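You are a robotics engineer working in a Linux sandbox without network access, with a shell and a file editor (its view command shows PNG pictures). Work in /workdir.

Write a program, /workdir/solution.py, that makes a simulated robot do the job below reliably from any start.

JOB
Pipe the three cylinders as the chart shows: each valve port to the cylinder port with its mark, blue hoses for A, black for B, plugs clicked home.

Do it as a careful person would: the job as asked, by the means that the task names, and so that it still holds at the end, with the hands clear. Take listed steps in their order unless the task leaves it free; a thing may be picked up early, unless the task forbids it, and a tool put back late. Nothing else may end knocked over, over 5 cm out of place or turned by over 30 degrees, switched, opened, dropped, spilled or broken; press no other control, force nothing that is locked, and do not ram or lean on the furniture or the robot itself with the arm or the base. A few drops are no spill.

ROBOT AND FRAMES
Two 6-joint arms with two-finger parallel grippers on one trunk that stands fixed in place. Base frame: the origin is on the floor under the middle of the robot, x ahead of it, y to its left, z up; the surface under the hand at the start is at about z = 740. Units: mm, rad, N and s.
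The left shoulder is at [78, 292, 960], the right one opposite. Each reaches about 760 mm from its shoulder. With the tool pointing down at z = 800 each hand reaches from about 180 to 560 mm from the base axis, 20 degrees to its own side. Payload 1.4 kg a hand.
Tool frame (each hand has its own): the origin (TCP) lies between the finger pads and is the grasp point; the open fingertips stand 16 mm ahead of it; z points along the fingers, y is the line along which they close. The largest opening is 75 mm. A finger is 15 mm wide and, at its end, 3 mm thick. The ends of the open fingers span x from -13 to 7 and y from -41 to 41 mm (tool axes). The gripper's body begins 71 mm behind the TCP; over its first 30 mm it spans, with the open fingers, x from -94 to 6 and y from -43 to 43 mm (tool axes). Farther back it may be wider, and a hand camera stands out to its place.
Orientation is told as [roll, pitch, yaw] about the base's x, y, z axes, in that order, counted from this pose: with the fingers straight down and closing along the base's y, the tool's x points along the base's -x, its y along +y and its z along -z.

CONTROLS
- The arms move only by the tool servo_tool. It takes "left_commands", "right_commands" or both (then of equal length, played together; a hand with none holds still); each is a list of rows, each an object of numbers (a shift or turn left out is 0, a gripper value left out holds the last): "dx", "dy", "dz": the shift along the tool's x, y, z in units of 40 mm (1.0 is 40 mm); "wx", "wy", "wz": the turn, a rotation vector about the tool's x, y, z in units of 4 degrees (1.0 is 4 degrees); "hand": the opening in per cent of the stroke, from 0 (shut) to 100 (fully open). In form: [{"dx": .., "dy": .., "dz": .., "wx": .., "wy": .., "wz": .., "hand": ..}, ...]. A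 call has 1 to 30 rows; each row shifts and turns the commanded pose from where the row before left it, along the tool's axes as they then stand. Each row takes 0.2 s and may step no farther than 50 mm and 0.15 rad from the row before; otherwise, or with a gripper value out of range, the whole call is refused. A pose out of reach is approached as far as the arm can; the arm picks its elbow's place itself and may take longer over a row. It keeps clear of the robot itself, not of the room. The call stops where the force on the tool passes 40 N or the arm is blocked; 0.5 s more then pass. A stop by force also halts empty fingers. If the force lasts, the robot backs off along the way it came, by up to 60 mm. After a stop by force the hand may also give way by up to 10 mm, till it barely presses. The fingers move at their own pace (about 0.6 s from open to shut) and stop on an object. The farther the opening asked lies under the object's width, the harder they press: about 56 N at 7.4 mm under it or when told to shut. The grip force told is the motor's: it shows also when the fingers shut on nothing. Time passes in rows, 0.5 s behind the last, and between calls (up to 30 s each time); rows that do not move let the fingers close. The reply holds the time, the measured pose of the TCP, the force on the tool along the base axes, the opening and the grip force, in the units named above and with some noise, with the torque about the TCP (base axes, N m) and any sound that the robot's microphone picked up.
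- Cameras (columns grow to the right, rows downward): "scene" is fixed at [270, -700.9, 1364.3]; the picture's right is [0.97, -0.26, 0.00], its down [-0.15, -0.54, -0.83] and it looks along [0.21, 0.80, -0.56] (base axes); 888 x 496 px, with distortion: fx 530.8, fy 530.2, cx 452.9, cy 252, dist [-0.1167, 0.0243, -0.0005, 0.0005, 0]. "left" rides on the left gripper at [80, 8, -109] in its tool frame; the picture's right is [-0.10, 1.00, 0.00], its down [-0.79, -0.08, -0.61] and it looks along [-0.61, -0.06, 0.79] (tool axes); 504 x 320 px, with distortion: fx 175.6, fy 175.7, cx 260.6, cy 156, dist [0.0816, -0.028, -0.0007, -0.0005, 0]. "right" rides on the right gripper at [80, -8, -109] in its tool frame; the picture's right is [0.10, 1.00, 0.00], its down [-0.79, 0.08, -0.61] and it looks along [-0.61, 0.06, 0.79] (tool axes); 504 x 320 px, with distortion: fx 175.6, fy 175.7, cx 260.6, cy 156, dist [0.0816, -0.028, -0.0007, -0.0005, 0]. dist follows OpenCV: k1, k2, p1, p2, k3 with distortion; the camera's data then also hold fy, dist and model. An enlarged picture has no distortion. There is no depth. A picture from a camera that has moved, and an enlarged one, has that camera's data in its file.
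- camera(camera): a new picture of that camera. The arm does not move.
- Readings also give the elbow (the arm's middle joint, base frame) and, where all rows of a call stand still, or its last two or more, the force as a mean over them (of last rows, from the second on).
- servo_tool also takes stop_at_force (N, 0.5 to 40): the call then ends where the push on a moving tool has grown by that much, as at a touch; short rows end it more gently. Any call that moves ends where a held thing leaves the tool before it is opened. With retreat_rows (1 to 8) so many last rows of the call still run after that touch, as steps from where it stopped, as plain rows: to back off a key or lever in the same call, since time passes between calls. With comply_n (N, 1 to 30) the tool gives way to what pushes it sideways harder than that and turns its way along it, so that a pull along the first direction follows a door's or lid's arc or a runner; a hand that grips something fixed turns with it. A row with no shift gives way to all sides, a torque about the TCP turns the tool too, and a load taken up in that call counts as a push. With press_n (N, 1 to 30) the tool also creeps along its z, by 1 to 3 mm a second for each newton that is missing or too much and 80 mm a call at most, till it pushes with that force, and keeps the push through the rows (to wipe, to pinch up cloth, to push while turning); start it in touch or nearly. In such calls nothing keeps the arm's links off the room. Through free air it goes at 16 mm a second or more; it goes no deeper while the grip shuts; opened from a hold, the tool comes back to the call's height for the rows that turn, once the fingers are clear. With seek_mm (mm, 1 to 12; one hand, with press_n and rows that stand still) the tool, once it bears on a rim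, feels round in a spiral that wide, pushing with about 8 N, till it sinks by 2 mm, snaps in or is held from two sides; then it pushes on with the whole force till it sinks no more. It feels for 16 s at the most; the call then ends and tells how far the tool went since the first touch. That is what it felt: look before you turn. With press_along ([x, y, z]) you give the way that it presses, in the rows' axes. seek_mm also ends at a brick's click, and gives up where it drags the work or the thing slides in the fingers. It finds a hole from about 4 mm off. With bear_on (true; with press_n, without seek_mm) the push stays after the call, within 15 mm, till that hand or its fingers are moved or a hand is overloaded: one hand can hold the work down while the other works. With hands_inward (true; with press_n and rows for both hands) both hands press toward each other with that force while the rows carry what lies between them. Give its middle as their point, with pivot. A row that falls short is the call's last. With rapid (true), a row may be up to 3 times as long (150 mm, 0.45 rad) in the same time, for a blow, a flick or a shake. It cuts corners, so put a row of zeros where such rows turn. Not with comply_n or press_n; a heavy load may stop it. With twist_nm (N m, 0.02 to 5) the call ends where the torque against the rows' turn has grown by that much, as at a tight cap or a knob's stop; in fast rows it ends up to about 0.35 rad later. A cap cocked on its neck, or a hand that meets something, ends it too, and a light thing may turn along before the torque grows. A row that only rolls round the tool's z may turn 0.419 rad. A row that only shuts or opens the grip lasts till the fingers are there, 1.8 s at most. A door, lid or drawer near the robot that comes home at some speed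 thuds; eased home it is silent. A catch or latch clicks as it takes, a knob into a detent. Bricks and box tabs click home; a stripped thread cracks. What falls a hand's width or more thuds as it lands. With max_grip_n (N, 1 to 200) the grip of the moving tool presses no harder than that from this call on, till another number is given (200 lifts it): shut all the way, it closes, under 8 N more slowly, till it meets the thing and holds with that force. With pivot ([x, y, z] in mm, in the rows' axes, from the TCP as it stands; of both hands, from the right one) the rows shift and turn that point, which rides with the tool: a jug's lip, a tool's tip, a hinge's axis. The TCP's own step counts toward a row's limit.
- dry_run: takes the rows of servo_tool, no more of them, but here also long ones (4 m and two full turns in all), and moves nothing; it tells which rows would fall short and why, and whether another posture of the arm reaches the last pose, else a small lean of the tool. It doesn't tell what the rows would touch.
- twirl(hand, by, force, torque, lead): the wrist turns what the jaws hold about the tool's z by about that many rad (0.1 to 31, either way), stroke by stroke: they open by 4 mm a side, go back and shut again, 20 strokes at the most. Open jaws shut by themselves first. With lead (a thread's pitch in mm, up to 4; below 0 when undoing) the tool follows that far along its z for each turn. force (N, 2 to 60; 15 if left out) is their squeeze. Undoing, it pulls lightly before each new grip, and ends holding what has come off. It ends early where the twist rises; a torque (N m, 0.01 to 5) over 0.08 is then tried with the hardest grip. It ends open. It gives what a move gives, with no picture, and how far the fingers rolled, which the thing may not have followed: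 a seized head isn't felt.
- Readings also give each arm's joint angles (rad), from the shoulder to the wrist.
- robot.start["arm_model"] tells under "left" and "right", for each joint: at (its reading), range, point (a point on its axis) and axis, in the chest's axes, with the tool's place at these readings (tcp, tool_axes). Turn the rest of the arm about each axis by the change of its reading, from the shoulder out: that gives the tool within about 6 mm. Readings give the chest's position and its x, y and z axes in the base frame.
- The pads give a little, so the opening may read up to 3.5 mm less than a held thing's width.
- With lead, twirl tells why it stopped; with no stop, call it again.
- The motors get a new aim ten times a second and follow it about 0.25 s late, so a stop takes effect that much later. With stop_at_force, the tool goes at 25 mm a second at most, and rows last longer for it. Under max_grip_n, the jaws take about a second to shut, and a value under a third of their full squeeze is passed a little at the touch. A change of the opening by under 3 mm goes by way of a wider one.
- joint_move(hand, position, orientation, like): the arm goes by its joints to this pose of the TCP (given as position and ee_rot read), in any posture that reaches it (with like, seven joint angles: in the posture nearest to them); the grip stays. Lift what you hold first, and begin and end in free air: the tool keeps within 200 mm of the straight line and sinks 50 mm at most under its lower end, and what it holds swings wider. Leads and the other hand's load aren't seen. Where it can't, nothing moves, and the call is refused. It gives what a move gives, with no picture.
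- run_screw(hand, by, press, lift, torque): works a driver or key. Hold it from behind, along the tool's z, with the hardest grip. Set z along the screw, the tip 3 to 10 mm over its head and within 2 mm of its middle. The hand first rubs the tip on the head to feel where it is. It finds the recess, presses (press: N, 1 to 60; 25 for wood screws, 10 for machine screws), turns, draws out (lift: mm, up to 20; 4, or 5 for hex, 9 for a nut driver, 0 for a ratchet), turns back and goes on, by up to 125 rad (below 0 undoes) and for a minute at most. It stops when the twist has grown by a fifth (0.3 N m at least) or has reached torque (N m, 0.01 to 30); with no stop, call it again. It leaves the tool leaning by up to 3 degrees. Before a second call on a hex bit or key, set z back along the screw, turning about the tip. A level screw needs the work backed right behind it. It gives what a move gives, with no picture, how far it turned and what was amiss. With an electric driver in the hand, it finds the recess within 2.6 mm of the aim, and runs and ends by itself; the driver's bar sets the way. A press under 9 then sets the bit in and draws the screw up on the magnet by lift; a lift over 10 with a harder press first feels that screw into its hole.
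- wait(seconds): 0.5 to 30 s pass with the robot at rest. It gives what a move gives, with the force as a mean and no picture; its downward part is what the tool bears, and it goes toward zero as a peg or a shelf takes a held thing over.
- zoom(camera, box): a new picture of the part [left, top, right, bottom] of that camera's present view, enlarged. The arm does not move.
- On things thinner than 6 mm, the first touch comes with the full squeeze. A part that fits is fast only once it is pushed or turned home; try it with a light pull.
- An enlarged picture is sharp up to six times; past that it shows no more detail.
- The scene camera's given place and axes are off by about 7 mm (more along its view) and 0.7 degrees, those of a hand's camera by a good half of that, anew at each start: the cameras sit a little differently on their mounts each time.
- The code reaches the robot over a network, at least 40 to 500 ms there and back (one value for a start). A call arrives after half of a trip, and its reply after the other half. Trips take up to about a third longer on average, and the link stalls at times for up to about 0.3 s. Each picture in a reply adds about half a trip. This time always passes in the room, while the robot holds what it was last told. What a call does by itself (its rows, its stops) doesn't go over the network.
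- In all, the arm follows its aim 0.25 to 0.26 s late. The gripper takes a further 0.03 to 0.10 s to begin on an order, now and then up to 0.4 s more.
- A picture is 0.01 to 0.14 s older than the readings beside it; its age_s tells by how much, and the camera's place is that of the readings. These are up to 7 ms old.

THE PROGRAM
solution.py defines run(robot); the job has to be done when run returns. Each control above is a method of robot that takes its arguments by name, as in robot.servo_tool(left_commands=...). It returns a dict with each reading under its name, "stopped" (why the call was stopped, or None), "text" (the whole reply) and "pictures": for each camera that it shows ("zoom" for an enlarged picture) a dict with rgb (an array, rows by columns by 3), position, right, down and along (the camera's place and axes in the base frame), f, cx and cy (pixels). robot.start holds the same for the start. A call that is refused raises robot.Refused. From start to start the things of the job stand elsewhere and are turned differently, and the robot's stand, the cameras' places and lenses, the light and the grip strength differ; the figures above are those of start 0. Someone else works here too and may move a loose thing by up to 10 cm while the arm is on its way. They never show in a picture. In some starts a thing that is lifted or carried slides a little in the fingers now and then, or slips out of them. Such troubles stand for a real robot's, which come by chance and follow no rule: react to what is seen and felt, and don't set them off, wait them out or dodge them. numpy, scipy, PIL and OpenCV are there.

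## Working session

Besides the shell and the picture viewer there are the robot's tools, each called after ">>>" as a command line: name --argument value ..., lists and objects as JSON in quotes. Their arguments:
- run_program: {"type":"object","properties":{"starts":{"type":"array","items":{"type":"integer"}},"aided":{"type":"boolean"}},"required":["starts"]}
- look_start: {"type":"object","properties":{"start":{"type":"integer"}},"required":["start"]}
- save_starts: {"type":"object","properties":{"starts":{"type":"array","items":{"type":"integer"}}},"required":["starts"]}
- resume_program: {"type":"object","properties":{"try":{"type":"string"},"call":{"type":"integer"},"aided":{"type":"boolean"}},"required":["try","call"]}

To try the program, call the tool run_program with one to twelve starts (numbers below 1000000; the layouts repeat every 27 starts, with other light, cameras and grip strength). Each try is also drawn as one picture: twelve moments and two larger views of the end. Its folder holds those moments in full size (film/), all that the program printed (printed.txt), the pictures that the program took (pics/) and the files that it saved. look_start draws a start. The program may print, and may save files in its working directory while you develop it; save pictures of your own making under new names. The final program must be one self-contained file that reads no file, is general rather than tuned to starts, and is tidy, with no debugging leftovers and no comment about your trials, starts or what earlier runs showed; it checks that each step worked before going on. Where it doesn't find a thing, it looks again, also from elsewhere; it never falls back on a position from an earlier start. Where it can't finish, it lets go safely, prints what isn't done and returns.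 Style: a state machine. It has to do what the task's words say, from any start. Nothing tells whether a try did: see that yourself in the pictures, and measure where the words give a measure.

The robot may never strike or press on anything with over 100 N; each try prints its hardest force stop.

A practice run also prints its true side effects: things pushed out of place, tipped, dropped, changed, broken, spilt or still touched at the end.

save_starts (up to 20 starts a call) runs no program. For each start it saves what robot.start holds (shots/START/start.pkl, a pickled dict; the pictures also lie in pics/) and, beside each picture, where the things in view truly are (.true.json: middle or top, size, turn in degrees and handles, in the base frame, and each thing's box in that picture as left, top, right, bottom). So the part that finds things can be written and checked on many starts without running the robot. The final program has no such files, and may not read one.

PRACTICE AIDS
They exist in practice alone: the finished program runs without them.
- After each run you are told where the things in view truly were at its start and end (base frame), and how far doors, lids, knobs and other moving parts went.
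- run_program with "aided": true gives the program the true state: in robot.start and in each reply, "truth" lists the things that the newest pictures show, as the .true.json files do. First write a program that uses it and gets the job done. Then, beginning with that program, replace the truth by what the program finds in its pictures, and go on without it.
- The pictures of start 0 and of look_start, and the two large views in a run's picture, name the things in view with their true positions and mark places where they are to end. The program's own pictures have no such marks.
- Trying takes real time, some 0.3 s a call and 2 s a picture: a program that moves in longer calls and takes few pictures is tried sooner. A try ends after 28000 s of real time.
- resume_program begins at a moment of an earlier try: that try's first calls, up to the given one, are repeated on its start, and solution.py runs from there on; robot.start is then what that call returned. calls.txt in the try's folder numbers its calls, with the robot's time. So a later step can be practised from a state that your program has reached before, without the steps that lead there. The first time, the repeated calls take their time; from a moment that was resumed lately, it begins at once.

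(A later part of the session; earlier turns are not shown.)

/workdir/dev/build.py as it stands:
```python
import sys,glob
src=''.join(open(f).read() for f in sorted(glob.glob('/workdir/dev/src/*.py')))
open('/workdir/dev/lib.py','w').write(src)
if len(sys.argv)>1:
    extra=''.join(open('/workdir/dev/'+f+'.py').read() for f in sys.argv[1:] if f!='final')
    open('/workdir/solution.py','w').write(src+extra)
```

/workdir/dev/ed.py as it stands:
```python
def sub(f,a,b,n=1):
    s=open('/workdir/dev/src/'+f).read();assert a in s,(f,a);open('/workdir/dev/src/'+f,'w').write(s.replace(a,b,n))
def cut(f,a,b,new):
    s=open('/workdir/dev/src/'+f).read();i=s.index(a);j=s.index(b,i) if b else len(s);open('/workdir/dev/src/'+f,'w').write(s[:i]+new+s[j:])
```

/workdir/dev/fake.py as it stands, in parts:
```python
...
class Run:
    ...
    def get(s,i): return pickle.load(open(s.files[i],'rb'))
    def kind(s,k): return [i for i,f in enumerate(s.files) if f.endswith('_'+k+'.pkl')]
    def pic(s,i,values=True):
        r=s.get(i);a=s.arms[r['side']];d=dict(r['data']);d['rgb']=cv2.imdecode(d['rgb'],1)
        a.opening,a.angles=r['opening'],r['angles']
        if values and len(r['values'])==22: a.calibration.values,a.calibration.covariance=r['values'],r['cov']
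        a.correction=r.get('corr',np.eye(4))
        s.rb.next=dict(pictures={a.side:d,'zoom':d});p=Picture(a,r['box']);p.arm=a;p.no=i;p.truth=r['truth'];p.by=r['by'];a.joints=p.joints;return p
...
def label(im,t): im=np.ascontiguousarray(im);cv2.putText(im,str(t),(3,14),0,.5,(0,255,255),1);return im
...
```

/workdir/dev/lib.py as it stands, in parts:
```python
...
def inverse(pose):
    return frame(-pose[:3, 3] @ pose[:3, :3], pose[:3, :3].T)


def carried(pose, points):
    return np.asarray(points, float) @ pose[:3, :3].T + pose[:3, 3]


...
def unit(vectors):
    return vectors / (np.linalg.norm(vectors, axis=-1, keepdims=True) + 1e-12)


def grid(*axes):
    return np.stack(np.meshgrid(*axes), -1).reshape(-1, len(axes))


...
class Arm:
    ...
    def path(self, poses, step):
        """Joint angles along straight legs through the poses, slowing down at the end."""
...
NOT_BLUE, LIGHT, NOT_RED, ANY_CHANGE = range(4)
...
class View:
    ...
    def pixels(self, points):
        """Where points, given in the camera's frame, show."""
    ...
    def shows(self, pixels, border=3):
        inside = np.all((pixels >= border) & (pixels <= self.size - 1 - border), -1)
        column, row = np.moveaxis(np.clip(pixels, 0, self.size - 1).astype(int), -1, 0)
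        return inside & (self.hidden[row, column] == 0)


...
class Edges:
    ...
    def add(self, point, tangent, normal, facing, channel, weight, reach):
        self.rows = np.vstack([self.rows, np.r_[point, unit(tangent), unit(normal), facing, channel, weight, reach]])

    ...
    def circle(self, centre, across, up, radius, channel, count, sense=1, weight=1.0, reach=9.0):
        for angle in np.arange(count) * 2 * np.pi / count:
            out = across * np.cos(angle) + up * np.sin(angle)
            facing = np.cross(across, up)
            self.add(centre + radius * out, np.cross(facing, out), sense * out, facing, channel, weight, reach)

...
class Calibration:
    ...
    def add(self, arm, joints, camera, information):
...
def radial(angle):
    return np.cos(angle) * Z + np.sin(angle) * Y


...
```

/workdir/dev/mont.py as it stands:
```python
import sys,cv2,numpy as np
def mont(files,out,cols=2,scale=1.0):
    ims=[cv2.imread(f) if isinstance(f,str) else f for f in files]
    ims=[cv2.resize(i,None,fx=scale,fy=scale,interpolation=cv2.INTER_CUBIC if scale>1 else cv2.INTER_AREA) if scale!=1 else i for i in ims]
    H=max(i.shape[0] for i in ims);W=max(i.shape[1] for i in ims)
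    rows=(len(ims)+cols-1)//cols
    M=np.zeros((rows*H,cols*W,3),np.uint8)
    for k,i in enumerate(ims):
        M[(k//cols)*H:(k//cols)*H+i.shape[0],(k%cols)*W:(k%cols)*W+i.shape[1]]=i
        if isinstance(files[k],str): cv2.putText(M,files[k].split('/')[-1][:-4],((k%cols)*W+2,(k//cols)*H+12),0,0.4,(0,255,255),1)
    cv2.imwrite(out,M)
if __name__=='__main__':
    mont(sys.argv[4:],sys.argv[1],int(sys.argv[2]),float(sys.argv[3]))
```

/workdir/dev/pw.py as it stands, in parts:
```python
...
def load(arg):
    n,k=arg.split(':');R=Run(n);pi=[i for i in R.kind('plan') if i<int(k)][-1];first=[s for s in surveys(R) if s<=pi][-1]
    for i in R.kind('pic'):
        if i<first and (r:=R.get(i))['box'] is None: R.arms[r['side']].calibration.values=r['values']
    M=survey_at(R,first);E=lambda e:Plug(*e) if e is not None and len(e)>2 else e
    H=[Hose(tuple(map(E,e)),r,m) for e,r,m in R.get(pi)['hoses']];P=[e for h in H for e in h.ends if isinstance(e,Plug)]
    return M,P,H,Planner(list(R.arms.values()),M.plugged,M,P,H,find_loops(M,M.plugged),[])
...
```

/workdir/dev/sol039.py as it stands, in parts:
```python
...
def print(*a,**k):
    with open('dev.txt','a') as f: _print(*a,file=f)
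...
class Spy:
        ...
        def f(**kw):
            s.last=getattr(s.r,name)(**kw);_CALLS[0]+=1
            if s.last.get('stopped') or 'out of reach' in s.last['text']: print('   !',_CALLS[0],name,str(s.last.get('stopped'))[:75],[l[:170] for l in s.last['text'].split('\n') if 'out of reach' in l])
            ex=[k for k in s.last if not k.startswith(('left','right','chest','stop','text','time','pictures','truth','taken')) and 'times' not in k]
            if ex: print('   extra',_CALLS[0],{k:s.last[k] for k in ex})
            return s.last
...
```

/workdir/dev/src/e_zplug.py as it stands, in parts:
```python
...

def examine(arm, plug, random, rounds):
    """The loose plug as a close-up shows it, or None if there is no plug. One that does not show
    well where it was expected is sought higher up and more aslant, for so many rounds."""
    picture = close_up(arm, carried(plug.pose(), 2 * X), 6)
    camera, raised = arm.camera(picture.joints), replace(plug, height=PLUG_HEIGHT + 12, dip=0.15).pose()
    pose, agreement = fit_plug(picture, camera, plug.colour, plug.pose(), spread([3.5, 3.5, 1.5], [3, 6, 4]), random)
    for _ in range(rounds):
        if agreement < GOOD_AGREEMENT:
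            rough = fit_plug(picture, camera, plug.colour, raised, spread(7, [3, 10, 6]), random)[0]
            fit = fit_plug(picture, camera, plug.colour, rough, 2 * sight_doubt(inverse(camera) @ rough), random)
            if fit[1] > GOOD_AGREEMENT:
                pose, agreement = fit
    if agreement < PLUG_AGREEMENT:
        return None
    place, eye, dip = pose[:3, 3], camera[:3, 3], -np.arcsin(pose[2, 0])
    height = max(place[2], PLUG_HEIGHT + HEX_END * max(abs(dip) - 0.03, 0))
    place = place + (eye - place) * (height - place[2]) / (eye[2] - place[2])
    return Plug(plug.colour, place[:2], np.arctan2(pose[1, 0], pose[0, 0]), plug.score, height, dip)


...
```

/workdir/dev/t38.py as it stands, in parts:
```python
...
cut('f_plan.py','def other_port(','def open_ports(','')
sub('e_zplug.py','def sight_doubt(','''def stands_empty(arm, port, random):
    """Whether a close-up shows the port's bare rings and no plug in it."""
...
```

```bash
cd /workdir/dev; cp -r src src_bak10; cat t66.py; echo ------; cat t67.py; echo -----; cat pw.py; echo ----; cat st.py; ls /workdir/runs | tail -30; nproc
```

```text
from fake import *
import re
from multiprocessing import Pool
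def mk(e): return Plug(*e) if e is not None and not isinstance(e[1],str) else e
def job(d):
    out=[]
    try: R=Run(d)
    except Exception as e: return out
    S=surveys(R);T=open(R.dir+'/dev.txt').read().split('\n');PL=[(i,l) for i,l in enumerate(T) if l.startswith('PLAN')];pl=R.kind('plan')
    for k,(i,l) in enumerate(PL):
        if not re.match(r'PLAN \d',l) or 'DRAG' in l: continue
        no=int(l.split()[-1]);nones=0
        while k-1-nones>=0 and PL[k-1-nones][1].startswith('PLAN none') and nones<4 and int(PL[k-1-nones][1].split()[2])>0:
            nones+=1
            if int(PL[k-nones][1].split()[2])==1: break
        if nones and 'no plug can' in '\n'.join(T[PL[k-1][0]:i]): nones=0
        H=[Hose(tuple(map(mk,e)),r,m) for e,r,m in R.get(pl[k])['hoses']]
        p=np.array(re.findall(r'\((-?\d+),(-?\d+),',l)[0],float)
        me=[h for h in H if any(isinstance(e,Plug) and np.linalg.norm(e.place-p)<3 for e in h.ends)]
        if not me or not me[0].is_loose(): continue
        me=me[0];col=next(e.colour for e in me.ends if e)
        M=survey_at(R,[s for s in S if s<=no][-1-nones]);own=M.sample(col,me.route);cr=[]
        for o in H:
            if o is me: continue
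            c=np.linalg.norm(me.route[:,None]-o.route,axis=2).min(1)<3.5
            oc=next(e.colour if isinstance(e,Plug) else colour_of(e) for e in o.ends if e)
            if c.any():
                runs=np.split(np.flatnonzero(c),np.flatnonzero(np.diff(np.flatnonzero(c))>2)+1)
                cr+=['=' if oc==col else 'U' if own[r].min()<.35 else 'o' for r in runs]+[' ']
            for e in o.ends:
                if isinstance(e,Plug) and e.distances(me.route).min()<7: cr+=['P ']
        end=PL[k+1][0] if k+1<len(PL) else len(T);seg='\n'.join(T[i:end])
        res=[x[:40] for x in re.findall(r'^(?:hoist|align|lay_down): .*',seg,re.M)]+['thud']*('thud' in seg)
        dev=''
        if 'land' in l and 'HOME' in seg:
            land=np.array(re.findall(r'\((-?\d+),(-?\d+),',l)[1],float);nx=PL[k+1][1]
            if re.match(r'PLAN \d',nx) and 'DRAG' not in nx: dev=int(np.linalg.norm(np.array(re.findall(r'\((-?\d+),(-?\d+),',nx)[0],float)-land))
            else: dev=999
        out.append((d,no,'hoist' if 'land' in l else 'hand',''.join(cr),dev,res))
    return out
if __name__=='__main__':
    ds=[os.path.basename(d) for p in('034','036','037','039') for d in sorted(glob.glob('/workdir/runs/%s*'%p))]
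    with Pool(4) as P: res=sum(P.map(job,ds,1),[])
    pickle.dump(res,open('/tmp/burden.pkl','wb'))
------
import pickle,collections
res=pickle.load(open('/tmp/burden.pkl','rb'))
g=collections.defaultdict(list)
for r in res:
    if r[2]=='hoist':
        k='U' if 'U' in r[3] else 'P' if 'P' in r[3] else '=' if '=' in r[3] else 'o' if 'o' in r[3] else '-'
        g[k].append(r)
for k,v in g.items():
    bad=[r for r in v if r[5] or (r[4]!='' and r[4]>90)]
    print(k,len(v),len(bad))
    for r in bad: print('    ',r[0][-11:],r[1],repr(r[3]),r[4],[x.replace('the ','').replace('did not get th','') for x in r[5]])
-----
from fake import *
import time,lib
# pw.py run:picno ... all wishes of the planner at a logged plan
def F(e): return '?' if e is None else '%s(%.0f,%.0f,%.0f)'%(e.colour[:3],*e.place,np.degrees(e.heading)) if isinstance(e,Plug) else e[0][0]+e[1]
def load(arg):
    n,k=arg.split(':');R=Run(n);pi=[i for i in R.kind('plan') if i<int(k)][-1];first=[s for s in surveys(R) if s<=pi][-1]
    for i in R.kind('pic'):
        if i<first and (r:=R.get(i))['box'] is None: R.arms[r['side']].calibration.values=r['values']
    M=survey_at(R,first);E=lambda e:Plug(*e) if e is not None and len(e)>2 else e
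    H=[Hose(tuple(map(E,e)),r,m) for e,r,m in R.get(pi)['hoses']];P=[e for h in H for e in h.ends if isinstance(e,Plug)]
    return M,P,H,Planner(list(R.arms.values()),M.plugged,M,P,H,find_loops(M,M.plugged),[])
def G(m): return '-' if m is None else '%s sw%.0f t%.0f gc%.0f %s c%.0f'%(m.grasp.arm.side[0],np.degrees(m.grasp.swing),np.degrees(m.grasp.tilt),m.grasp.cost,F(m.spot or m.landing) if (m.spot or m.landing) else '',m.cost)
if __name__=='__main__':
  ims=[]
  for arg in sys.argv[1:]:
    v=arg.endswith('v');arg=arg.rstrip('v');M,P,H,PL=load(arg);print(arg)
    if v:
      for h in H+[h.reversed() for h in H]:
        if h.is_loose() and h.ends[0] is not None:
            for port in open_ports(M.plugged):
                if colour_of(port)==h.ends[0].colour and other_port(port) not in M.plugged and PL.takers(port):
                    print('  ',F(h.ends[0]),F(port),'out %.0f land %.0f'%(PL.outlook(h,port),PL.landings(h.ends[0],port)[0][0]),'| D',G(PL.direct(h.ends[0],port)),'| H',G(PL.handover(h.ends[0],port)))
    t=time.time();m=PL.choose(True);print('  ->',m and F(m.grasp.plug),m and m.port and F(m.port),G(m),'%.0fs'%(time.time()-t))
    im=mapimg(M,P,1.0,rgbmap(M))
    if m:
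        pts=[m.grasp.plug.place]+([m.landing.place] if m.landing is not None else [])+[m.spot.place if m.spot else PORTS[m.port][:2]]
        for a,b in zip(pts,pts[1:]): cv2.arrowedLine(im,M.f(a),M.f(b),(0,0,255),1,tipLength=.05)
    ims.append(cv2.resize(label(im[:305,20:-20],arg),None,fx=.72,fy=.72,interpolation=cv2.INTER_AREA))
  mont(ims,'/workdir/v/a.png',2)
----
import sys,glob,re,collections
# one line per start: sequence of outcomes
for d in sorted(glob.glob('/workdir/runs/%s*'%sys.argv[1])):
    out=[]
    for l in open(d+'/dev.txt'):
        if l.startswith('HOME'): w=l.split();out.append(w[1]+('' if w[3]=='0' else '('+w[3]+')'))
        elif l.startswith('PLAN none'): out.append('-')
        elif l.startswith('PLAN') and ' None c' not in l: out.append('D' if 'DRAG' in l else 'H')
        elif re.match(r'\w+: ',l) and not l.startswith('Not'): out.append('['+l.strip().replace('the ','')[:44]+']')
        elif 'Traceback' in l: out.append('CRASH')
        elif l.startswith('END'): out.append(l.strip()[4:])
    s=[];
    for o in out:
        if s and s[-1][0]==o: s[-1][1]+=1
        else: s.append([o,1])
    t=' '.join(o+('x%d'%n if n>1 else '') for o,n in s);t=re.sub(r'(.{12,}?)\1{1,}',r'{\1}*',t)
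    print(d.split('/')[-1],t)
037_start45
037_start46
037_start47
037_start48
037_start49
038_start43
039_start50
039_start51
039_start56
039_start57
039_start58
039_start59
039_start60
039_start62
039_start63
039_start64
040_start43
040_start45
040_start48
040_start50
040_start54
040_start57
040_start58
040_start64
041_start43
041_start45
041_start50
041_start51
041_start57
041_start58
2
```

```bash
cd /workdir/dev; cat src/c_see.py src/d_rig.py
```

```text
# ---------------------------------------------------------------- pictures and edge models

NOT_BLUE, LIGHT, NOT_RED, ANY_CHANGE = range(4)


def camera_pose(picture):
    axes = np.array([picture['right'], picture['down'], picture['along']]).T
    return frame(picture['position'], Rotation.from_matrix(axes).as_matrix())


class View:
    """How a hand's camera maps points to pixels, and which pixels the gripper hides."""

    def __init__(self, arm, data=None):
        data = data or arm.robot.start['pictures'][arm.side]
        self.focal = np.array([data['f'], data.get('fy', data['f'])])
        self.middle = np.array([data['cx'], data['cy']]) - 0.5
        self.dist = data.get('dist', np.zeros(5))
        self.hidden = np.zeros(data['rgb'].shape[:2], np.uint8)
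        self.size = np.array(self.hidden.shape[::-1])
        for part in gripper_outline(arm.opening):
            self.hide(carried(inverse(arm.true_mount()), part))

    def pixels(self, points):
        """Where points, given in the camera's frame, show."""
        depth = np.maximum(points[..., 2], 1.0)
        x, y = points[..., 0] / depth, points[..., 1] / depth
        k1, k2, p1, p2 = self.dist[:4]
        if not k1:
            return np.stack([x, y], -1) * self.focal + self.middle
        square = np.minimum(x * x + y * y, 3.2)
        gain = 1 + k1 * square + k2 * square * square
        bent = [x * gain + 2 * p1 * x * y + p2 * (square + 2 * x * x),
                y * gain + 2 * p2 * x * y + p1 * (square + 2 * y * y)]
        return np.stack(bent, -1) * self.focal + self.middle

    def hide(self, corners):
        outline = np.clip(self.pixels(corners), -5000, 5000).astype(np.int32)
        cv2.fillConvexPoly(self.hidden, cv2.convexHull(outline), 1)

    def shows(self, pixels, border=3):
        inside = np.all((pixels >= border) & (pixels <= self.size - 1 - border), -1)
        column, row = np.moveaxis(np.clip(pixels, 0, self.size - 1).astype(int), -1, 0)
        return inside & (self.hidden[row, column] == 0)


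class Picture(View):
    """A picture from a hand's camera, whole or an enlarged part of it."""

    def __init__(self, arm, box=None):
        if box is None:
            data = arm.robot.camera(camera=arm.side)['pictures'][arm.side]
        else:
            data = arm.robot.zoom(camera=arm.side, box=[int(v) for v in box])['pictures']['zoom']
        super().__init__(arm, data)
        self.rgb, self.blurs = np.asarray(data['rgb'], np.float32), {}
        self.joints = arm.joints_at(camera_pose(data) @ inverse(arm.mount))
        red, green, blue = cv2.split(cv2.GaussianBlur(self.rgb, (0, 0), 0.6))
        self.channels = np.dstack([250 * (red - blue) / (red + blue + 80), 0.7 * red + 0.3 * green, green - red])

    def blurred(self, sigma):
        level = round(4 * np.log2(sigma))
        if level not in self.blurs:
            self.blurs[level] = cv2.GaussianBlur(self.channels, (0, 0), 2 ** (level / 4))
        return self.blurs[level]


def close_up(arm, point, times):
    """A picture of what lies round a point of the rig's frame, enlarged so many times."""
    view = View(arm)
    part = view.size / times
    corner = np.clip(view.pixels(carried(inverse(arm.camera()), point)) - part / 2, 0, view.size - part)
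    return Picture(arm, np.r_[corner, corner + part])


def gripper_outline(opening):
    """Convex parts, in the tool's frame, that cover what the camera sees of the gripper."""
    finger = np.array([(9, -1, 19), (9, 5, 19), (-4, -1, 19), (-20, -1, -3), (9, -1, -60), (9, 32, -60),
                       (9, 32, -71), (-60, -1, -36), (-60, 20, -50)], float) + Y * opening / 2
    body = [(x, y, z) for x in (9, -94) for y in (-50, 50) for z in (-52, -110)]
    return finger, finger * [1, -1, 1], np.array(body, float)


def rises(channels, pixels, half, which):
    """How much the chosen channel rises from half a step before each pixel to half a step behind it."""
    outer, inner = (cv2.remap(channels, (pixels + side * half).astype(np.float32), None, cv2.INTER_LINEAR,
                              borderMode=cv2.BORDER_REPLICATE) for side in (1, -1))
    change = np.dstack([outer - inner, 0.7 * np.linalg.norm(outer - inner, axis=-1)])
    return np.take_along_axis(change, which.astype(int)[..., None], -1)[..., 0]


class Edges:
    """Points on a thing's edges. Each has a tangent, a normal that points to the side where its
    channel is higher, the way its face looks, a weight and how far (mm) it may be searched for."""

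    def __init__(self, tolerance=0.3, rows=np.zeros((0, 15))):
        self.tolerance, self.rows = tolerance, rows

    def only(self, chosen):
        return Edges(self.tolerance, self.rows[chosen])

    def add(self, point, tangent, normal, facing, channel, weight, reach):
        self.rows = np.vstack([self.rows, np.r_[point, unit(tangent), unit(normal), facing, channel, weight, reach]])

    def line(self, start, end, normal, facing, channel, count, weight=1.0, reach=9.0):
        for share in (np.arange(count) + 0.5) / count:
            self.add(start + (end - start) * share, end - start, normal, facing, channel, weight, reach)

    def rectangle(self, centre, across, up, facing, channel):
        for out, along, count in ((across, up, 3), (-across, up, 3), (up, across, 4), (-up, across, 4)):
            self.line(centre + out - 0.85 * along, centre + out + 0.85 * along, out, facing, channel, count)

    def circle(self, centre, across, up, radius, channel, count, sense=1, weight=1.0, reach=9.0):
        for angle in np.arange(count) * 2 * np.pi / count:
            out = across * np.cos(angle) + up * np.sin(angle)
            facing = np.cross(across, up)
            self.add(centre + radius * out, np.cross(facing, out), sense * out, facing, channel, weight, reach)

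    def in_view(self, picture, seen):
        """The rows that show if the thing has the pose `seen` in the camera's frame, with their
        pixels, their normals in the picture and the pixels that a millimetre spans there."""
        points, tangents, normals, facings = np.split(self.rows[:, :12], 4, axis=1)
        local = carried(seen, points)
        pixels = picture.pixels(local)
        along = picture.pixels(carried(seen, points + 0.1 * tangents)) - pixels
        across = unit(along[:, ::-1] * [1, -1])
        width = 10 * ((picture.pixels(carried(seen, points + 0.1 * normals)) - pixels) * across).sum(1)
        scale = picture.focal[0] / np.linalg.norm(local, axis=1)
        good = picture.shows(pixels) & (((facings @ seen[:3, :3].T) * local).sum(1) <= 0)
        good &= (np.abs(width) > 0.2 * scale) & (np.abs(width) * self.rows[:, 14] > 3) & (local[:, 2] > 20)
        return self.rows[good], pixels[good], (across * np.sign(width)[:, None])[good], scale[good]

    def match(self, picture, seen, radius):
        """Searches across each edge for it: the rows in view, their normals, the pixels found,
        whether one was found, and the pixels that a millimetre spans."""
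        rows, pixels, normals, scale = self.in_view(picture, seen)
        if not len(rows):
            return rows, normals, pixels, np.zeros(0, bool), scale
        shares = np.linspace(-1, 1, 25)
        span = np.maximum(np.minimum(radius, rows[:, 14]) * scale, 2.0)
        probes = pixels[:, None] + normals[:, None] * (shares * span[:, None])[..., None]
        half = (normals * np.clip(0.22 * scale, 0.7, 1.6)[:, None])[:, None]
        rise = rises(picture.channels, probes, half, rows[:, 12:13])
        best = (rise * (1 - 0.4 * shares ** 2)).argmax(1)
        peak = rise[np.arange(len(best)), best]
        near = np.abs(shares - shares[best][:, None]) * span[:, None] < np.maximum(2.5, 0.6 * scale)[:, None]
        mass = np.maximum(rise - 0.6 * peak[:, None], 0) * near
        offset = (mass * shares).sum(1) / (mass.sum(1) + 1e-9) * span
        return rows, normals, pixels + normals * offset[:, None], (best > 0) & (best < 24) & (peak > 5), scale

    def fit(self, pictures, seen, centre, covariance, radii):
        """Pulls the pose onto the pictures' edges, held back by its covariance (of a twist about
        centre, in the thing's frame). Returns the pose, the information that the edges gave,
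        the number of edge points in view and the share of them that agree."""
        total, firmness = np.zeros(6), np.linalg.inv(covariance)
        for radius in radii:
            matches = [(picture, *self.match(picture, seen, radius)) for picture in pictures]
            for _ in range(3):
                information, pull, agreeing = np.zeros((6, 6)), np.zeros(6), 0
                for picture, rows, normals, found, good, scale in matches:
                    points, noise = rows[:, :3], np.hypot(0.6, self.tolerance * scale)
                    across = [(picture.pixels(carried(seen, points + 0.1 * d)) * normals).sum(1)
                              for d in (np.zeros(3), X, Y, Z)]
                    miss = (found * normals).sum(1) - across[0]
                    slope = 10 * (np.array(across[1:]) - across[0]).T
                    slope = np.c_[slope, np.cross(points - centre, slope)]
                    lenience = np.maximum(noise, radius * scale / 3)
                    weight = good * (rows[:, 13] / noise) ** 2 / (1 + (miss / lenience) ** 2)
                    information += slope.T @ (slope * weight[:, None])
                    pull += slope.T @ (weight * miss)
                    agreeing += (good & (np.abs(miss) < 1.3 * noise)).sum()
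                step = np.linalg.solve(information + firmness, pull - firmness @ total)
                seen, total = seen @ twist_frame(step, centre), total + step
        count = sum(len(match[1]) for match in matches)
        return seen, information, count, agreeing / max(count, 1)

    def scores(self, picture, seen, centre, twists, blur):
        """How well the blurred picture agrees with the edges, for each twist of the pose."""
        rows, _, normals, scale = self.in_view(picture, seen)
        wide = rows[:, 14] >= min(blur, 9)
        rows, normals, scale = rows[wide], normals[wide], scale[wide]
        if not len(rows):
            return np.zeros(len(twists))
        channels = picture.blurred(0.6 * blur * np.median(scale))
        turns = Rotation.from_rotvec(twists[:, 3:]).as_matrix()
        points = (rows[:, :3] - centre) @ turns.transpose(0, 2, 1) + centre + twists[:, None, :3]
        pixels = picture.pixels(carried(seen, points))
        half = normals * np.maximum(blur * scale, 1.2)[:, None]
        rise = rises(channels, pixels, half, rows[None, :, 12])
        return (np.clip(rise, -10, 25) * picture.shows(pixels, 0)) @ rows[:, 13]

    def strength(self, picture, seen, blur):
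        return self.scores(picture, seen, np.zeros(3), np.zeros((1, 6)), blur)[0] / self.rows[:, 13].sum()

    def search(self, picture, seen, centre, covariance, blurs, random):
        """Closes in on the best pose by drawing ever narrower samples of twists."""
        mean = np.zeros(6)
        for blur in blurs:
            twists = random.multivariate_normal(np.zeros(6), covariance, 300)
            scores = self.scores(picture, seen @ twist_frame(mean, centre), centre, twists, blur)
            best = twists[np.argsort(-scores)[:24]]
            mean, covariance = mean + best[:8].mean(0), 1.5 * np.cov(best.T)
        return seen @ twist_frame(mean, centre)


# ---------------------------------------------------------------- the rig and the calibration

FITTING = 12.0
COLOURS = {'A': 'blue', 'B': 'black'}
PORT_FACES = {('valve', mark): np.array([0, (2.5 - k) * 38, 50.0])
              for k, mark in enumerate(('1A', '1B', '2A', '2B', '3A', '3B'))}
PORT_FACES.update({('cylinder', mark): np.array(place, float) for mark, place in (
    ('1A', (0, 200, 50)), ('1B', (0, 344, 50)), ('2A', (50, 72, 128)), ('2B', (50, -72, 128)),
    ('3A', (0, -200, 50)), ('3B', (0, -344, 50)))})
PORTS = {port: face - X * FITTING for port, face in PORT_FACES.items()}


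def other_port(port):
    return 'cylinder' if port[0] == 'valve' else 'valve', port[1]


def colour_of(port):
    return COLOURS[port[1][1]]


def add_rings(edges, port):
    edges.circle(PORTS[port], Z, Y, 3.8, LIGHT, 12, reach=2.0)
    edges.circle(PORTS[port], Z, Y, 4.9, LIGHT, 12, sense=-1, reach=2.0)
    if port[1].endswith('A'):
        edges.circle(PORTS[port], Z, Y, 7.9, NOT_BLUE, 12)
    return edges


def rig_edges(plugged=()):
    """The labels, port rings, cylinder caps, base plate and buttons."""
    edges = Edges()
    for port, face in PORT_FACES.items():
        blue, valve, top = port[1].endswith('A'), port[0] == 'valve', face + 25.4 * Z
        if blue or valve:
            channel = NOT_BLUE if blue else LIGHT
            edges.rectangle(face + 17.2 * Z, 12.05 * Y, 6.7 * Z, -X, channel)
            edges.rectangle(top + 12.1 * X, 12.15 * Y, 8.5 * X, Z, channel)
        if port not in plugged:
            add_rings(edges, port)
        if not valve:
            for side in (Y, -Y):
                corner = top + 13.9 * side - 3 * Z
                edges.line(corner, corner - 32 * Z, side, -side, LIGHT, 5, 0.5)
                edges.line(corner + 34 * X, corner + 34 * X - 32 * Z, side, side, LIGHT, 5, 0.3)
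            edges.line(top + 34 * X - 10 * Y, top + 34 * X + 10 * Y, X, Z, LIGHT, 4, 0.5)
    front, back = np.array([1.7, 0, 1.25]), np.array([103.7, 0, 10.9])
    edges.line(front - 434 * Y, front + 434 * Y, -Z, -X, NOT_BLUE, 70, 0.6)
    for side in (Y, -Y):
        end = back + 439 * side
        edges.line(back + 125 * side, end - 5 * side, X, Z, NOT_BLUE, 20, 0.5)
        edges.line(end - 4 * X, end - 100 * X, side, Z, NOT_BLUE, 8, 0.7)
    for across in (-94.1, -18.1, 57.9):
        edges.circle(np.array([38, across, 94.5]), X, Y, 4.1, NOT_RED, 8)
    return edges


def finger_edges(opening):
    edges = Edges()
    for side in (1, -1):
        root, tip, heel, toe, inner, outer = (
            np.array([x, side * (opening / 2 + y), z]) for x, y, z in (
                (7, 6.83, -14), (7, 1.7, 14), (-33, 0.35, -20), (-6, -0.8, 11), (7, 0.5, 12.45), (7, 2.5, 12.45)))
        edges.line(tip, root, side * Y, X, LIGHT, 10)
        edges.line(toe, heel, -side * Y, -side * Y, LIGHT, 10)
        edges.line(inner, outer, Z, X, LIGHT, 2)
    return edges


class Calibration:
    """The rig's place and an arm's joint offsets, sag and camera mount, from views of the rig."""

    VIEW_NOISE = spread(0.7, 0.2)

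    def __init__(self):
        self.expected = np.r_[490, -20, 740, 0, np.zeros(6), 0, 0.0007, 0.0012, 0.007, 0.03, 0, np.zeros(6)]
        self.deviation = np.r_[35, 70, 6, 0.04, 0.02, 0.02, 0.02, 0.07, 0.04, 0.04,
                               0.001, 0.001, 0.001, 0.005, 0.012, 0.001, [3.0] * 3, [0.008] * 3]
        self.values, self.covariance = self.expected.copy(), np.diag(self.deviation ** 2)
        self.views = []

    def expect(self, part, values, deviation):
        """Before the first view: what is known of a part of the values from elsewhere."""
        self.expected[part], self.deviation[part] = values, deviation
        self.values, self.covariance = self.expected.copy(), np.diag(self.deviation ** 2)

    def predict(self, arm, joints):
        """The camera's pose in the rig's frame, and its twist for each of the values."""
        tool, rig = arm.pose(joints), arm.rig()
        camera, to_rig = tool @ arm.true_mount(), rig[:3, :3].T
        by_joint = np.kron(np.eye(2), to_rig) @ arm.chain.jacobian(
            arm.true_joints(joints), carried(rig, camera[:3, 3]))[1]
        slope = np.zeros((6, len(self.values)))
        slope[:3, :3], slope[:, 3] = -to_rig, -np.r_[np.cross(Z, camera[:3, 3]), Z]
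        slope[:, OFFSETS], slope[:, SAG] = by_joint, by_joint * arm.chain.weight_torques(joints)
        slope[:3, OFFSETS] -= to_rig @ arm.chain.start_levers
        slope[:, MOUNT] = np.kron(np.eye(2), tool[:3, :3])
        slope[:3, MOUNT][:, 3:] = np.cross(tool[:3, :3].T, camera[:3, 3] - tool[:3, 3]).T
        return camera, slope

    def doubt(self, slope):
        return slope @ self.covariance @ slope.T + self.VIEW_NOISE

    def add(self, arm, joints, camera, information):
        information = np.linalg.solve(np.eye(6) + information @ self.VIEW_NOISE, information)
        self.views.append((joints, camera, information))
        for _ in range(3 if len(self.views) < 8 else 1):
            normal = np.diag(self.deviation ** -2.0)
            pull = normal @ (self.expected - self.values)
            for joints, camera, information in self.views:
                predicted, slope = self.predict(arm, joints)
                miss = twist_between(predicted, camera)
                weight = information / max(1.0, miss @ information @ miss / 20)
                normal, pull = normal + slope.T @ weight @ slope, pull + slope.T @ weight @ miss
            self.covariance = np.linalg.inv(normal)
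            self.values = self.values + self.covariance @ pull


def find_fingers(arm, picture, random):
    """Pins the camera's mount down by where the open fingers show. False if they are not made out."""
    picture.hidden[:] = 0
    edges, doubt = finger_edges(arm.opening), spread(3, 0.05)
    starts = [edges.search(picture, inverse(arm.mount), np.zeros(3), doubt, (3, 2.5, 2, 1.5, 1.5), random)
              for _ in range(4)]
    fits = [edges.fit([picture], start, np.zeros(3), doubt, (3, 2, 1.5, 1.5)) for start in starts]
    seen, _, _, share = max(fits, key=lambda fit: fit[3])
    if share >= 0.6:
        arm.calibration.expect(slice(MOUNT.start, MOUNT.start + 3), -(arm.mount @ seen)[:3, 3], 0.6)
    return share >= 0.6


def locate(arm, pictures, edges, random, learn=True, least=50):
    """Finds the camera's pose from the rig's edges in pictures taken at one pose, and corrects the
    arm by it. False if the rig is not made out, or shows fewer than the least edge points."""
    calibration, first, arm.correction = arm.calibration, pictures[0], np.eye(4)
    camera, slope = calibration.predict(arm, first.joints)
    doubt, centre, seen = calibration.doubt(slope), camera[:3, 3], inverse(camera)
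    blur = np.sqrt(np.trace(doubt[:3, :3]) + np.trace(doubt[3:, 3:]) * np.linalg.norm(centre[::2]) ** 2)
    fits = [edges.fit(pictures, seen, centre, 2 * doubt, (5, 3, 2, 1.2))]
    if fits[0][3] < 0.7 and (blur > 12 or fits[0][2] > 0.8 * least):
        starts = [edges.search(first, seen, centre, 5 * doubt, (6, 5, 4, 3, 2.5, 2), random) for _ in range(2)]
        if blur > 12:
            twists = random.multivariate_normal(np.zeros(6), 1.5 * doubt, 6000)
            scores = np.concatenate([edges.scores(first, seen, centre, part, 10) for part in np.split(twists, 6)])
            starts += [edges.search(first, seen @ twist_frame(twist, centre), centre, spread(6, 1.3),
                                    (9, 7, 6, 5, 4, 3, 2.5, 2), random) for twist in twists[np.argsort(-scores)[:8]]]
        fits += [edges.fit(pictures, start, inverse(start)[:3, 3], 2 * doubt, (5, 3, 2, 1.2)) for start in starts]
    seen, information, count, share = max(fits, key=lambda fit: fit[2] * fit[3])
    if count < least or share < (0.6 if blur > 12 else 0.5):
        return False
    if learn:
        calibration.add(arm, first.joints, inverse(seen), information)
    arm.correction = arm.camera(first.joints) @ seen
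    return True
```

```bash
cd /workdir/dev; cat fake.py; python3 build.py; cat > t72.py <<'E'
from fake import *
from multiprocessing import Pool
def job(d):
    out=[]
    try: R=Run(d)
    except Exception as e: return out
    for i in R.kind('fit'):
        r=R.get(i)
        if r['score']<0.37: continue
        p=R.pic(r['no']);p=p[0] if isinstance(p,tuple) else p
        seen=inverse(r['camera'])@r['pose'];eye=inverse(seen)[:3,3];b=np.arctan2(eye[1],eye[2])
        pts=np.array([x*X+np.interp(x,(-22,-13),(3.55,5.9))*radial(b+a) for x in np.linspace(-21,-15,5) for a in np.linspace(-.8,.8,5)])
        px=np.clip(p.pixels(carried(seen,pts)),0,p.size-1).astype(int)
        v=p.channels[px[:,1],px[:,0],0];rgb=p.rgb[px[:,1],px[:,0]]
        out.append((d,i,r['no'],r['by'],r['colour'],r['score'],v,rgb))
    return out
if __name__=='__main__':
    ds=[os.path.basename(d) for p in('036','037','039') for d in sorted(glob.glob('/workdir/runs/%s*'%p))]
    with Pool(2) as P: res=sum(P.map(job,ds,1),[])
    pickle.dump(res,open('/tmp/colour.pkl','wb'))
E

```

```text
import sys,pickle;sys.path.insert(0,'/workdir/dev')
from lib import *
np.set_printoptions(precision=2,suppress=True,linewidth=170)
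class Fake:
    class Refused(Exception): pass
    def __init__(s,start): s.start=start;s.next=None
    def camera(s,camera): return s.next or s.start
    def zoom(s,camera,box): return s.next
def start(n): return pickle.load(open(f'/workdir/shots/{n}/start.pkl','rb'))
def draw(pic,edges,seen,s=2,flip=True):
    im=cv2.resize(pic.rgb[:,:,::-1].astype(np.uint8),None,fx=s,fy=s,interpolation=cv2.INTER_CUBIC)
    rows,px,n,sc=edges.in_view(pic,seen)
    for (a,b),k in zip(px,rows[:,12]): cv2.circle(im,(int((a+.5)*s),int((b+.5)*s)),1,[(0,0,255),(0,255,0),(255,255,0),(255,0,255)][int(k)],-1)
    return cv2.rotate(im,cv2.ROTATE_180) if flip else im
import glob,os
class Run:
    def __init__(s,name):
        s.dir=sorted(glob.glob(f'/workdir/runs/{name}'))[0];s.files=sorted(glob.glob(s.dir+'/rec/*.pkl'))
        s.rb=Fake(s.get(0)['start']);s.arms={h:Arm(s.rb,h) for h in('left','right')}
    def get(s,i): return pickle.load(open(s.files[i],'rb'))
    def kind(s,k): return [i for i,f in enumerate(s.files) if f.endswith('_'+k+'.pkl')]
    def pic(s,i,values=True):
        r=s.get(i);a=s.arms[r['side']];d=dict(r['data']);d['rgb']=cv2.imdecode(d['rgb'],1)
        a.opening,a.angles=r['opening'],r['angles']
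        if values and len(r['values'])==22: a.calibration.values,a.calibration.covariance=r['values'],r['cov']
        a.correction=r.get('corr',np.eye(4))
        s.rb.next=dict(pictures={a.side:d,'zoom':d});p=Picture(a,r['box']);p.arm=a;p.no=i;p.truth=r['truth'];p.by=r['by'];a.joints=p.joints;return p
from mont import mont
def mapimg(M,plugs=(),s=1.3,rgb=None):
    L=M.layers;im=np.dstack([L['blue']+L['steel']*.6+L['table']*.25,L['brass']+L['steel']*.6+L['table']*.25,L['black']+L['brass']+L['steel']*.6+L['table']*.25]) if rgb is None else rgb
    im=np.ascontiguousarray(cv2.resize((np.clip(im,0,1)*255).astype(np.uint8)[::-1,::-1],None,fx=s,fy=s));H,W=M.known.shape
    M.f=f=lambda p:(int((W-.5-(p[1]-M.low[1]))*s),int((H-.5-(p[0]-M.low[0]))*s))
    for p in plugs: cv2.arrowedLine(im,f(p.point(-22)),f(p.point(27)),(0,255,0),1);cv2.putText(im,'%.2f'%p.score,f(p.place+[-22,0]),0,.45,(255,255,255) if p.colour=='black' else (255,255,0),1)
    return im
def up(p): return cv2.rotate(p.rgb[:,:,::-1].astype(np.uint8),cv2.ROTATE_180)
def label(im,t): im=np.ascontiguousarray(im);cv2.putText(im,str(t),(3,14),0,.5,(0,255,255),1);return im
def survey_at(R,first):
    ids=[i for i in R.kind('pic') if i>=first][:7];ps=[R.pic(i) for i in ids];a=ps[0].arm
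    l=R.get([i for i in R.kind('loc') if i>first][0]);a.calibration.values,a.correction=l['values'],l['corr']
    views=[(p,a.camera(p.joints)) for p in ps[::-1]];M=TableMap(views,(-330,-560),(20,560));M.views=views;M.plugged=R.get(first)['plugged'];M.truth=ps[0].truth;return M
def surveys(R): return [i for i in R.kind('pic') if (r:=R.get(i))['by']=='survey' and r['box'] is None]
def rgbmap(M):
    H,W=M.known.shape;xs,ys=np.meshgrid(np.arange(H)+M.low[0],np.arange(W)+M.low[1],indexing='ij');pts=np.dstack([xs,ys,np.full(xs.shape,8.)]);col=np.zeros(pts.shape,np.float32)
    for p,cam in M.views[::-1]:
        px=p.pixels(carried(inverse(cam),pts)).astype(np.float32);sh=p.shows(px,1);col[sh]=cv2.remap(p.rgb,px,None,cv2.INTER_LINEAR)[sh]
    return (col[...,::-1]/255)**.8
```

```bash
cd /workdir/dev; time python3 t72.py; cat > t73.py <<'E'
import pickle,numpy as np
res=pickle.load(open('/tmp/colour.pkl','rb'))
for by in ('count','pick','align','enter','confirm','inspect'):
  for col in ('blue','black'):
    rs=[r for r in res if r[3]==by and r[4]==col]
    if not rs: continue
    m=np.array([np.median(r[6]) for r in rs])
    print(by,col,len(rs),np.round(np.percentile(m,[0,1,5,25,50,75,95,99,100])))
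    odd=[(r[0][-11:],r[2],round(r[5],2),int(x)) for r,x in zip(rs,m) if (x>-50 if col=='blue' else x<-30)]
    print('    ',odd[:14])
E
python3 t73.py
```

```text
count blue 130 [-107. -106. -103.  -92.  -84.  -75.   16.   24.   27.]
     [('036_start35', 332, np.float64(0.49), -29), ('036_start35', 332, np.float64(0.5), -29), ('036_start39', 104, np.float64(0.48), 2), ('036_start39', 184, np.float64(0.37), -45), ('036_start39', 184, np.float64(0.38), -45), ('036_start39', 184, np.float64(0.37), -45), ('037_start43', 1151, np.float64(0.4), 24), ('037_start43', 1212, np.float64(0.38), 22), ('037_start43', 1216, np.float64(0.39), 19), ('037_start43', 1220, np.float64(0.38), 22), ('039_start57', 631, np.float64(0.45), 14), ('039_start57', 631, np.float64(0.49), 14), ('039_start57', 635, np.float64(0.37), 11), ('039_start57', 688, np.float64(0.4), 17)]
count black 582 [-99. -97. -74.  -1.   7.  13.  39.  43.  51.]
     [('036_start35', 573, np.float64(0.43), -68), ('036_start38', 186, np.float64(0.37), -82), ('036_start38', 186, np.float64(0.52), -88), ('036_start38', 202, np.float64(0.49), -88), ('036_start54', 174, np.float64(0.55), -86), ('036_start54', 211, np.float64(0.41), -75), ('036_start54', 211, np.float64(0.37), -71), ('036_start54', 211, np.float64(0.67), -78), ('036_start61', 239, np.float64(0.39), -59), ('036_start61', 239, np.float64(0.39), -59), ('036_start61', 239, np.float64(0.38), -57), ('037_start40', 82, np.float64(0.63), -82), ('037_start43', 349, np.float64(0.51), -97), ('037_start43', 390, np.float64(0.44), -90)]
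pick blue 267 [-109. -107. -104.  -97.  -91.  -85.  -77.  -70.    2.]
     [('037_start45', 326, np.float64(0.48), 1), ('037_start49', 510, np.float64(0.67), 2)]
pick black 239 [-74. -13.  -9.  -2.   4.   8.  12.  14.  15.]
     [('039_start64', 551, np.float64(0.5), -74)]
align blue 182 [-112. -111. -109. -101.  -96.  -91.  -86.  -81.  -81.]
     []
align black 185 [-91. -12. -10.  -2.   3.   6.   8.  11.  12.]
     [('039_start64', 553, np.float64(0.74), -90)]
enter blue 206 [-113. -112. -108. -102.  -97.  -92.  -86.  -82.  -80.]
     []
enter black 199 [-95. -12. -10.  -3.   2.   5.   8.  11.  12.]
     [('039_start64', 558, np.float64(0.77), -94)]
confirm blue 178 [-111. -111. -107. -100.  -95.  -90.  -85.  -83.  -82.]
     []
confirm black 179 [-91. -13. -11.  -3.   4.   7.  10.  12.  14.]
     [('039_start64', 563, np.float64(0.69), -90)]
inspect blue 271 [-112. -109. -105. -100.  -93.  -89.  -82.  -78.  -17.]
     [('037_start43', 1375, np.float64(0.47), -16)]
inspect black 304 [-96. -95. -14.  -4.   2.   5.  10.  13.  14.]
     [('037_start49', 751, np.float64(0.46), -71), ('039_start64', 652, np.float64(0.53), -95), ('039_start64', 725, np.float64(0.53), -94), ('039_start64', 802, np.float64(0.52), -95), ('039_start64', 887, np.float64(0.54), -95), ('039_start64', 968, np.float64(0.54), -95), ('039_start64', 1053, np.float64(0.54), -94), ('039_start64', 1138, np.float64(0.53), -94), ('039_start64', 1223, np.float64(0.54), -95), ('039_start64', 1231, np.float64(0.59), -94), ('039_start64', 1328, np.float64(0.54), -95), ('039_start64', 1680, np.float64(0.51), -96), ('039_start64', 1692, np.float64(0.51), -95), ('039_start64', 1704, np.float64(0.54), -94)]
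real	0m22.278s
user	0m34.357s
sys	0m5.291s
```

```bash
cd /workdir/dev; cat > t74.py <<'E'
from fake import *
res=pickle.load(open('/tmp/colour.pkl','rb'));ims=[];done=set()
for r in res:
    m=np.median(r[6])
    if r[3] in('count','pick') and (m>-50 if r[4]=='blue' else m<-30) and (r[0],r[2]) not in done and r[5]>0.44:
        done.add((r[0],r[2]));R=Run(r[0]);f=R.get(r[1]);p=R.pic(r[2]);seen=inverse(f['camera'])@f['pose']
        im=p.rgb[:,:,::-1].astype(np.uint8).copy();px=p.pixels(carried(seen,np.outer([-22,-13,13,27],X)))
        for q in px: cv2.circle(im,(int(q[0]),int(q[1])),2,(0,0,255),-1)
        c=px[1].astype(int);im=np.pad(im,((120,120),(120,120),(0,0)))[c[1]:c[1]+240,c[0]:c[0]+240]
        ims.append(label(cv2.rotate(im,cv2.ROTATE_180),'%s:%d %s %s %.2f %d'%(r[0][-2:],r[2],r[3][0],r[4],r[5],m)))
print(len(ims));mont(ims[:24],'/workdir/v/a.png',6)
E
python3 t74.py
```

```text
29
```

View /workdir/v/a.png

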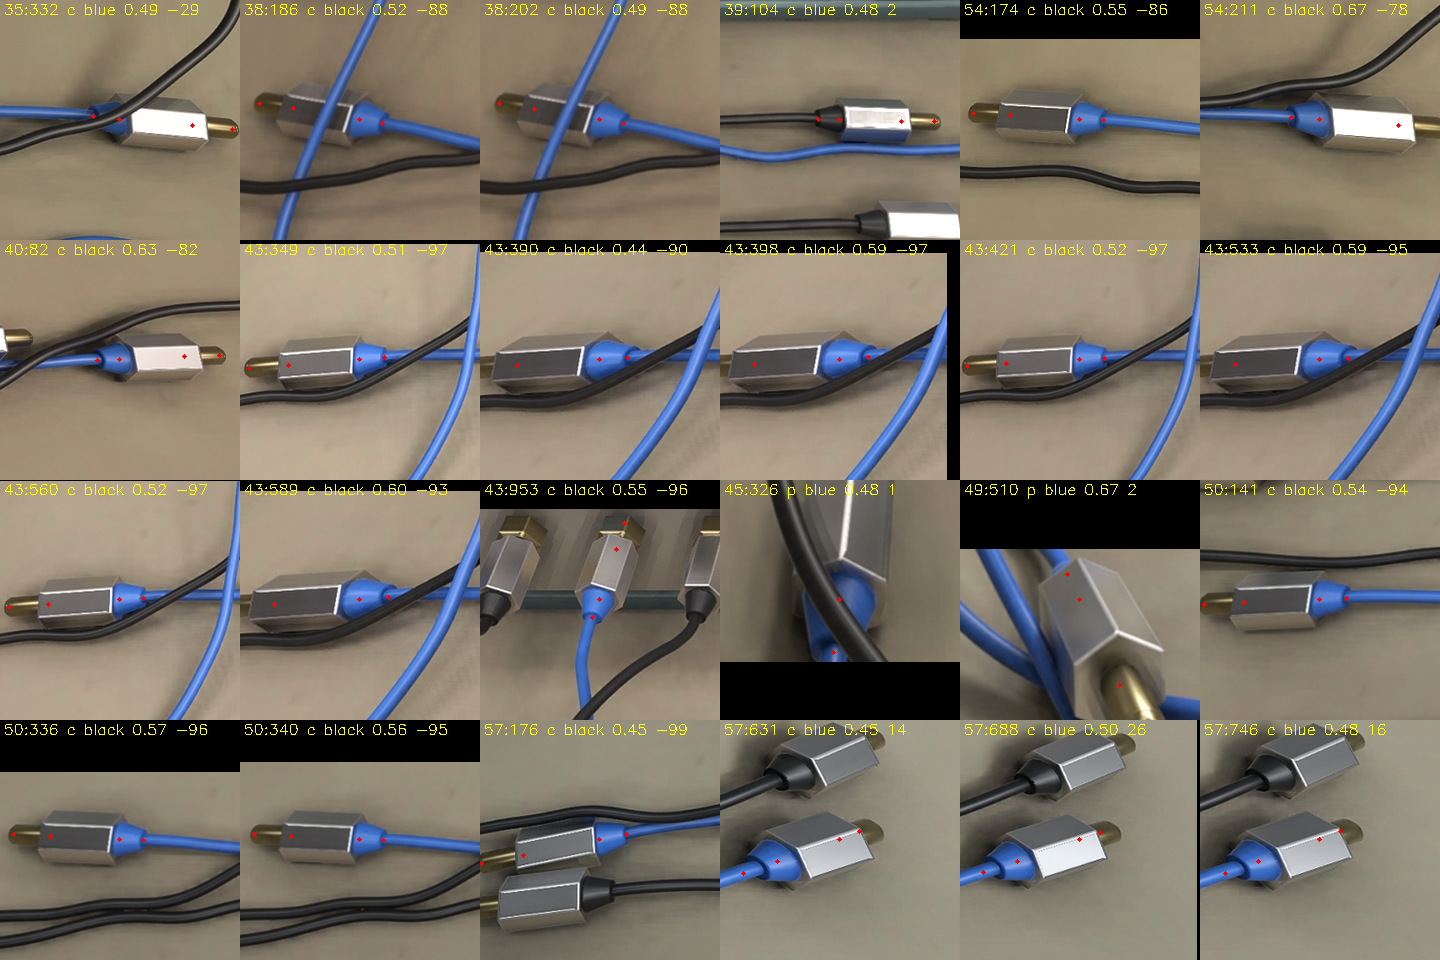

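```bash
cd /workdir/runs/039_start64; grep -n -E "fit (count|pick)|PLAN|links|count" dev.txt | awk -F: '$1>0' | grep -B14 -A1 "pick 551" | cut -c1-260
```

```text
349:   fit pick 484 0.62 [ 1.5  2.1  2.   7.6 -4.8  0.8] blu(-250,-170,-178|0.66)
353:   fit count 494 0.54 [ -2.1  -0.9  -0.5 -11.2   1.1  -1.6] bla(-232,206,112|0.80)
354:   count 5 unseen 0 0
355:PLAN 0s right blu(-197,-325,-108|0.87) sw 0 ln 0 t 30 gc 0.0 -> c3A None c 0  pic 497
356:   links blu(-201,107,115|0.94)-blu(-114,-338,-81|0.89):43 blu(-197,-325,-108|0.87)-v3A:43 bla(-214,-241,-91|0.86)-bla(-230,204,111|0.80):40
359:   fit pick 499 0.66 [ 0.8 -1.4 -2.3 -1.8  0.4  1. ] blu(-197,-325,-108|0.87)
380:   count 4 unseen 0 0
381:PLAN 5s right bla(-215,-242,-91|0.87) sw 0 ln 0 t 30 gc 0.0 -> v2B None c 47 land bla(-150,-384,-90|0.00) pic 522
382:   links blu(-201,107,115|0.94)-blu(-113,-337,-81|0.89):40 bla(-215,-242,-91|0.87)-bla(-231,207,112|0.81):40
385:   fit pick 524 0.56 [ 1.4 -1.2 -4.6 11.  -0.8 -3.2] bla(-215,-242,-91|0.87)
406:   fit count 546 0.48 [-2.9 -3.7 -1.3 -1.6 -1.8  8.2] bla(-103,-357,-65|0.76)
407:   count 2 unseen 1 0
408:PLAN 2s right bla(-108,-355,-57|0.76) sw 0 ln 0 t 30 gc 24.8 -> c2B None c 69  pic 549
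409:   links blu(-232,73,97|0.89)-?:0 bla(-108,-355,-57|0.76)-v2B:40
412:   fit pick 551 0.50 [ 3.7 -3.5 -5.2 -0.5  1.8  0.4] bla(-108,-355,-57|0.76)
432:   fit count 573 0.28 [  3.8   0.7   3.5   4.7 -22.6   5.4] blu(-162,-125,135|0.60)
```

```bash
cd /workdir/dev; cat > /tmp/e.py <<'E'
from ed import *
sub('e_zplug.py','''def examine(arm, plug''','''def boot_colour(picture, seen, supposed):
    """The colour of the boot of a plug with the pose `seen` in the camera's frame; the supposed one unless it clearly shows."""
    eye = unit(inverse(seen)[:3, 3])
    points = [along * X + 4 * radial(np.arctan2(eye[1], eye[2]) + aside)
              for along, aside in grid(np.linspace(-21, -15, 5), np.linspace(-0.8, 0.8, 5))]
    column, row = np.clip(picture.pixels(carried(seen, points)), 0, picture.size - 1).astype(int).T
    blue = picture.channels[row, column, NOT_BLUE] < -42
    black = ~blue & (picture.channels[row, column, LIGHT] < 0.6 * np.median(picture.channels[..., LIGHT]))
    return supposed if eye[0] > 0.5 or max(blue.mean(), black.mean()) < 0.8 else 'blue' if blue.mean() > 0.5 else 'black'


def examine(arm, plug''')
E
PYTHONPATH=. python3 /tmp/e.py; python3 build.py; cat > t75.py <<'E'
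from fake import *
import collections
from multiprocessing import Pool
def job(d):
    out=[];R=Run(d)
    for i in R.kind('fit'):
        r=R.get(i)
        if r['score']<0.37 or r['by'] not in('count','pick','align','enter'): continue
        p=R.pic(r['no']);seen=inverse(r['camera'])@r['pose']
        out.append((d[-11:],r['no'],r['by'],r['colour'],boot_colour(p,seen,None),round(float(r['score']),2),round(float(unit(inverse(seen)[:3,3])[0]),2)))
    return out
if __name__=='__main__':
    ds=[os.path.basename(d) for p in('034','036','037','039') for d in sorted(glob.glob('/workdir/runs/%s*'%p))]
    with Pool(2) as P: res=sum(P.map(job,ds,1),[])
    for k,v in sorted(collections.Counter((r[2],r[3],str(r[4])) for r in res).items()): print(k,v)
    print([r for r in res if r[4] and r[4]!=r[3] and (r[2]!='count' or r[3]=='blue')])
    print([r[:2]+r[5:] for r in res if r[4] and r[4]!=r[3] and (r[2]=='count' and r[3]=='black' and r[5]<.44)])
E
python3 t75.py
```

```text
('align', 'black', 'None') 50
('align', 'black', 'black') 192
('align', 'black', 'blue') 1
('align', 'blue', 'blue') 240
('count', 'black', 'None') 306
('count', 'black', 'black') 461
('count', 'black', 'blue') 32
('count', 'blue', 'None') 57
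('count', 'blue', 'black') 1
('count', 'blue', 'blue') 128
('enter', 'black', 'None') 75
('enter', 'black', 'black') 186
('enter', 'black', 'blue') 1
('enter', 'blue', 'blue') 271
('pick', 'black', 'None') 36
('pick', 'black', 'black') 280
('pick', 'black', 'blue') 1
('pick', 'blue', 'None') 5
('pick', 'blue', 'blue') 341
[('036_start39', 104, 'count', 'blue', 'black', 0.48, -0.46), ('039_start64', 551, 'pick', 'black', 'blue', 0.5, -0.67), ('039_start64', 553, 'align', 'black', 'blue', 0.74, -0.88), ('039_start64', 558, 'enter', 'black', 'blue', 0.77, -0.88)]
[('036_start38', 186, 0.37, -0.64), ('036_start54', 211, 0.41, -0.65), ('036_start54', 211, 0.37, -0.87), ('037_start43', 478, 0.41, -0.22), ('037_start43', 478, 0.41, -0.21)]
```

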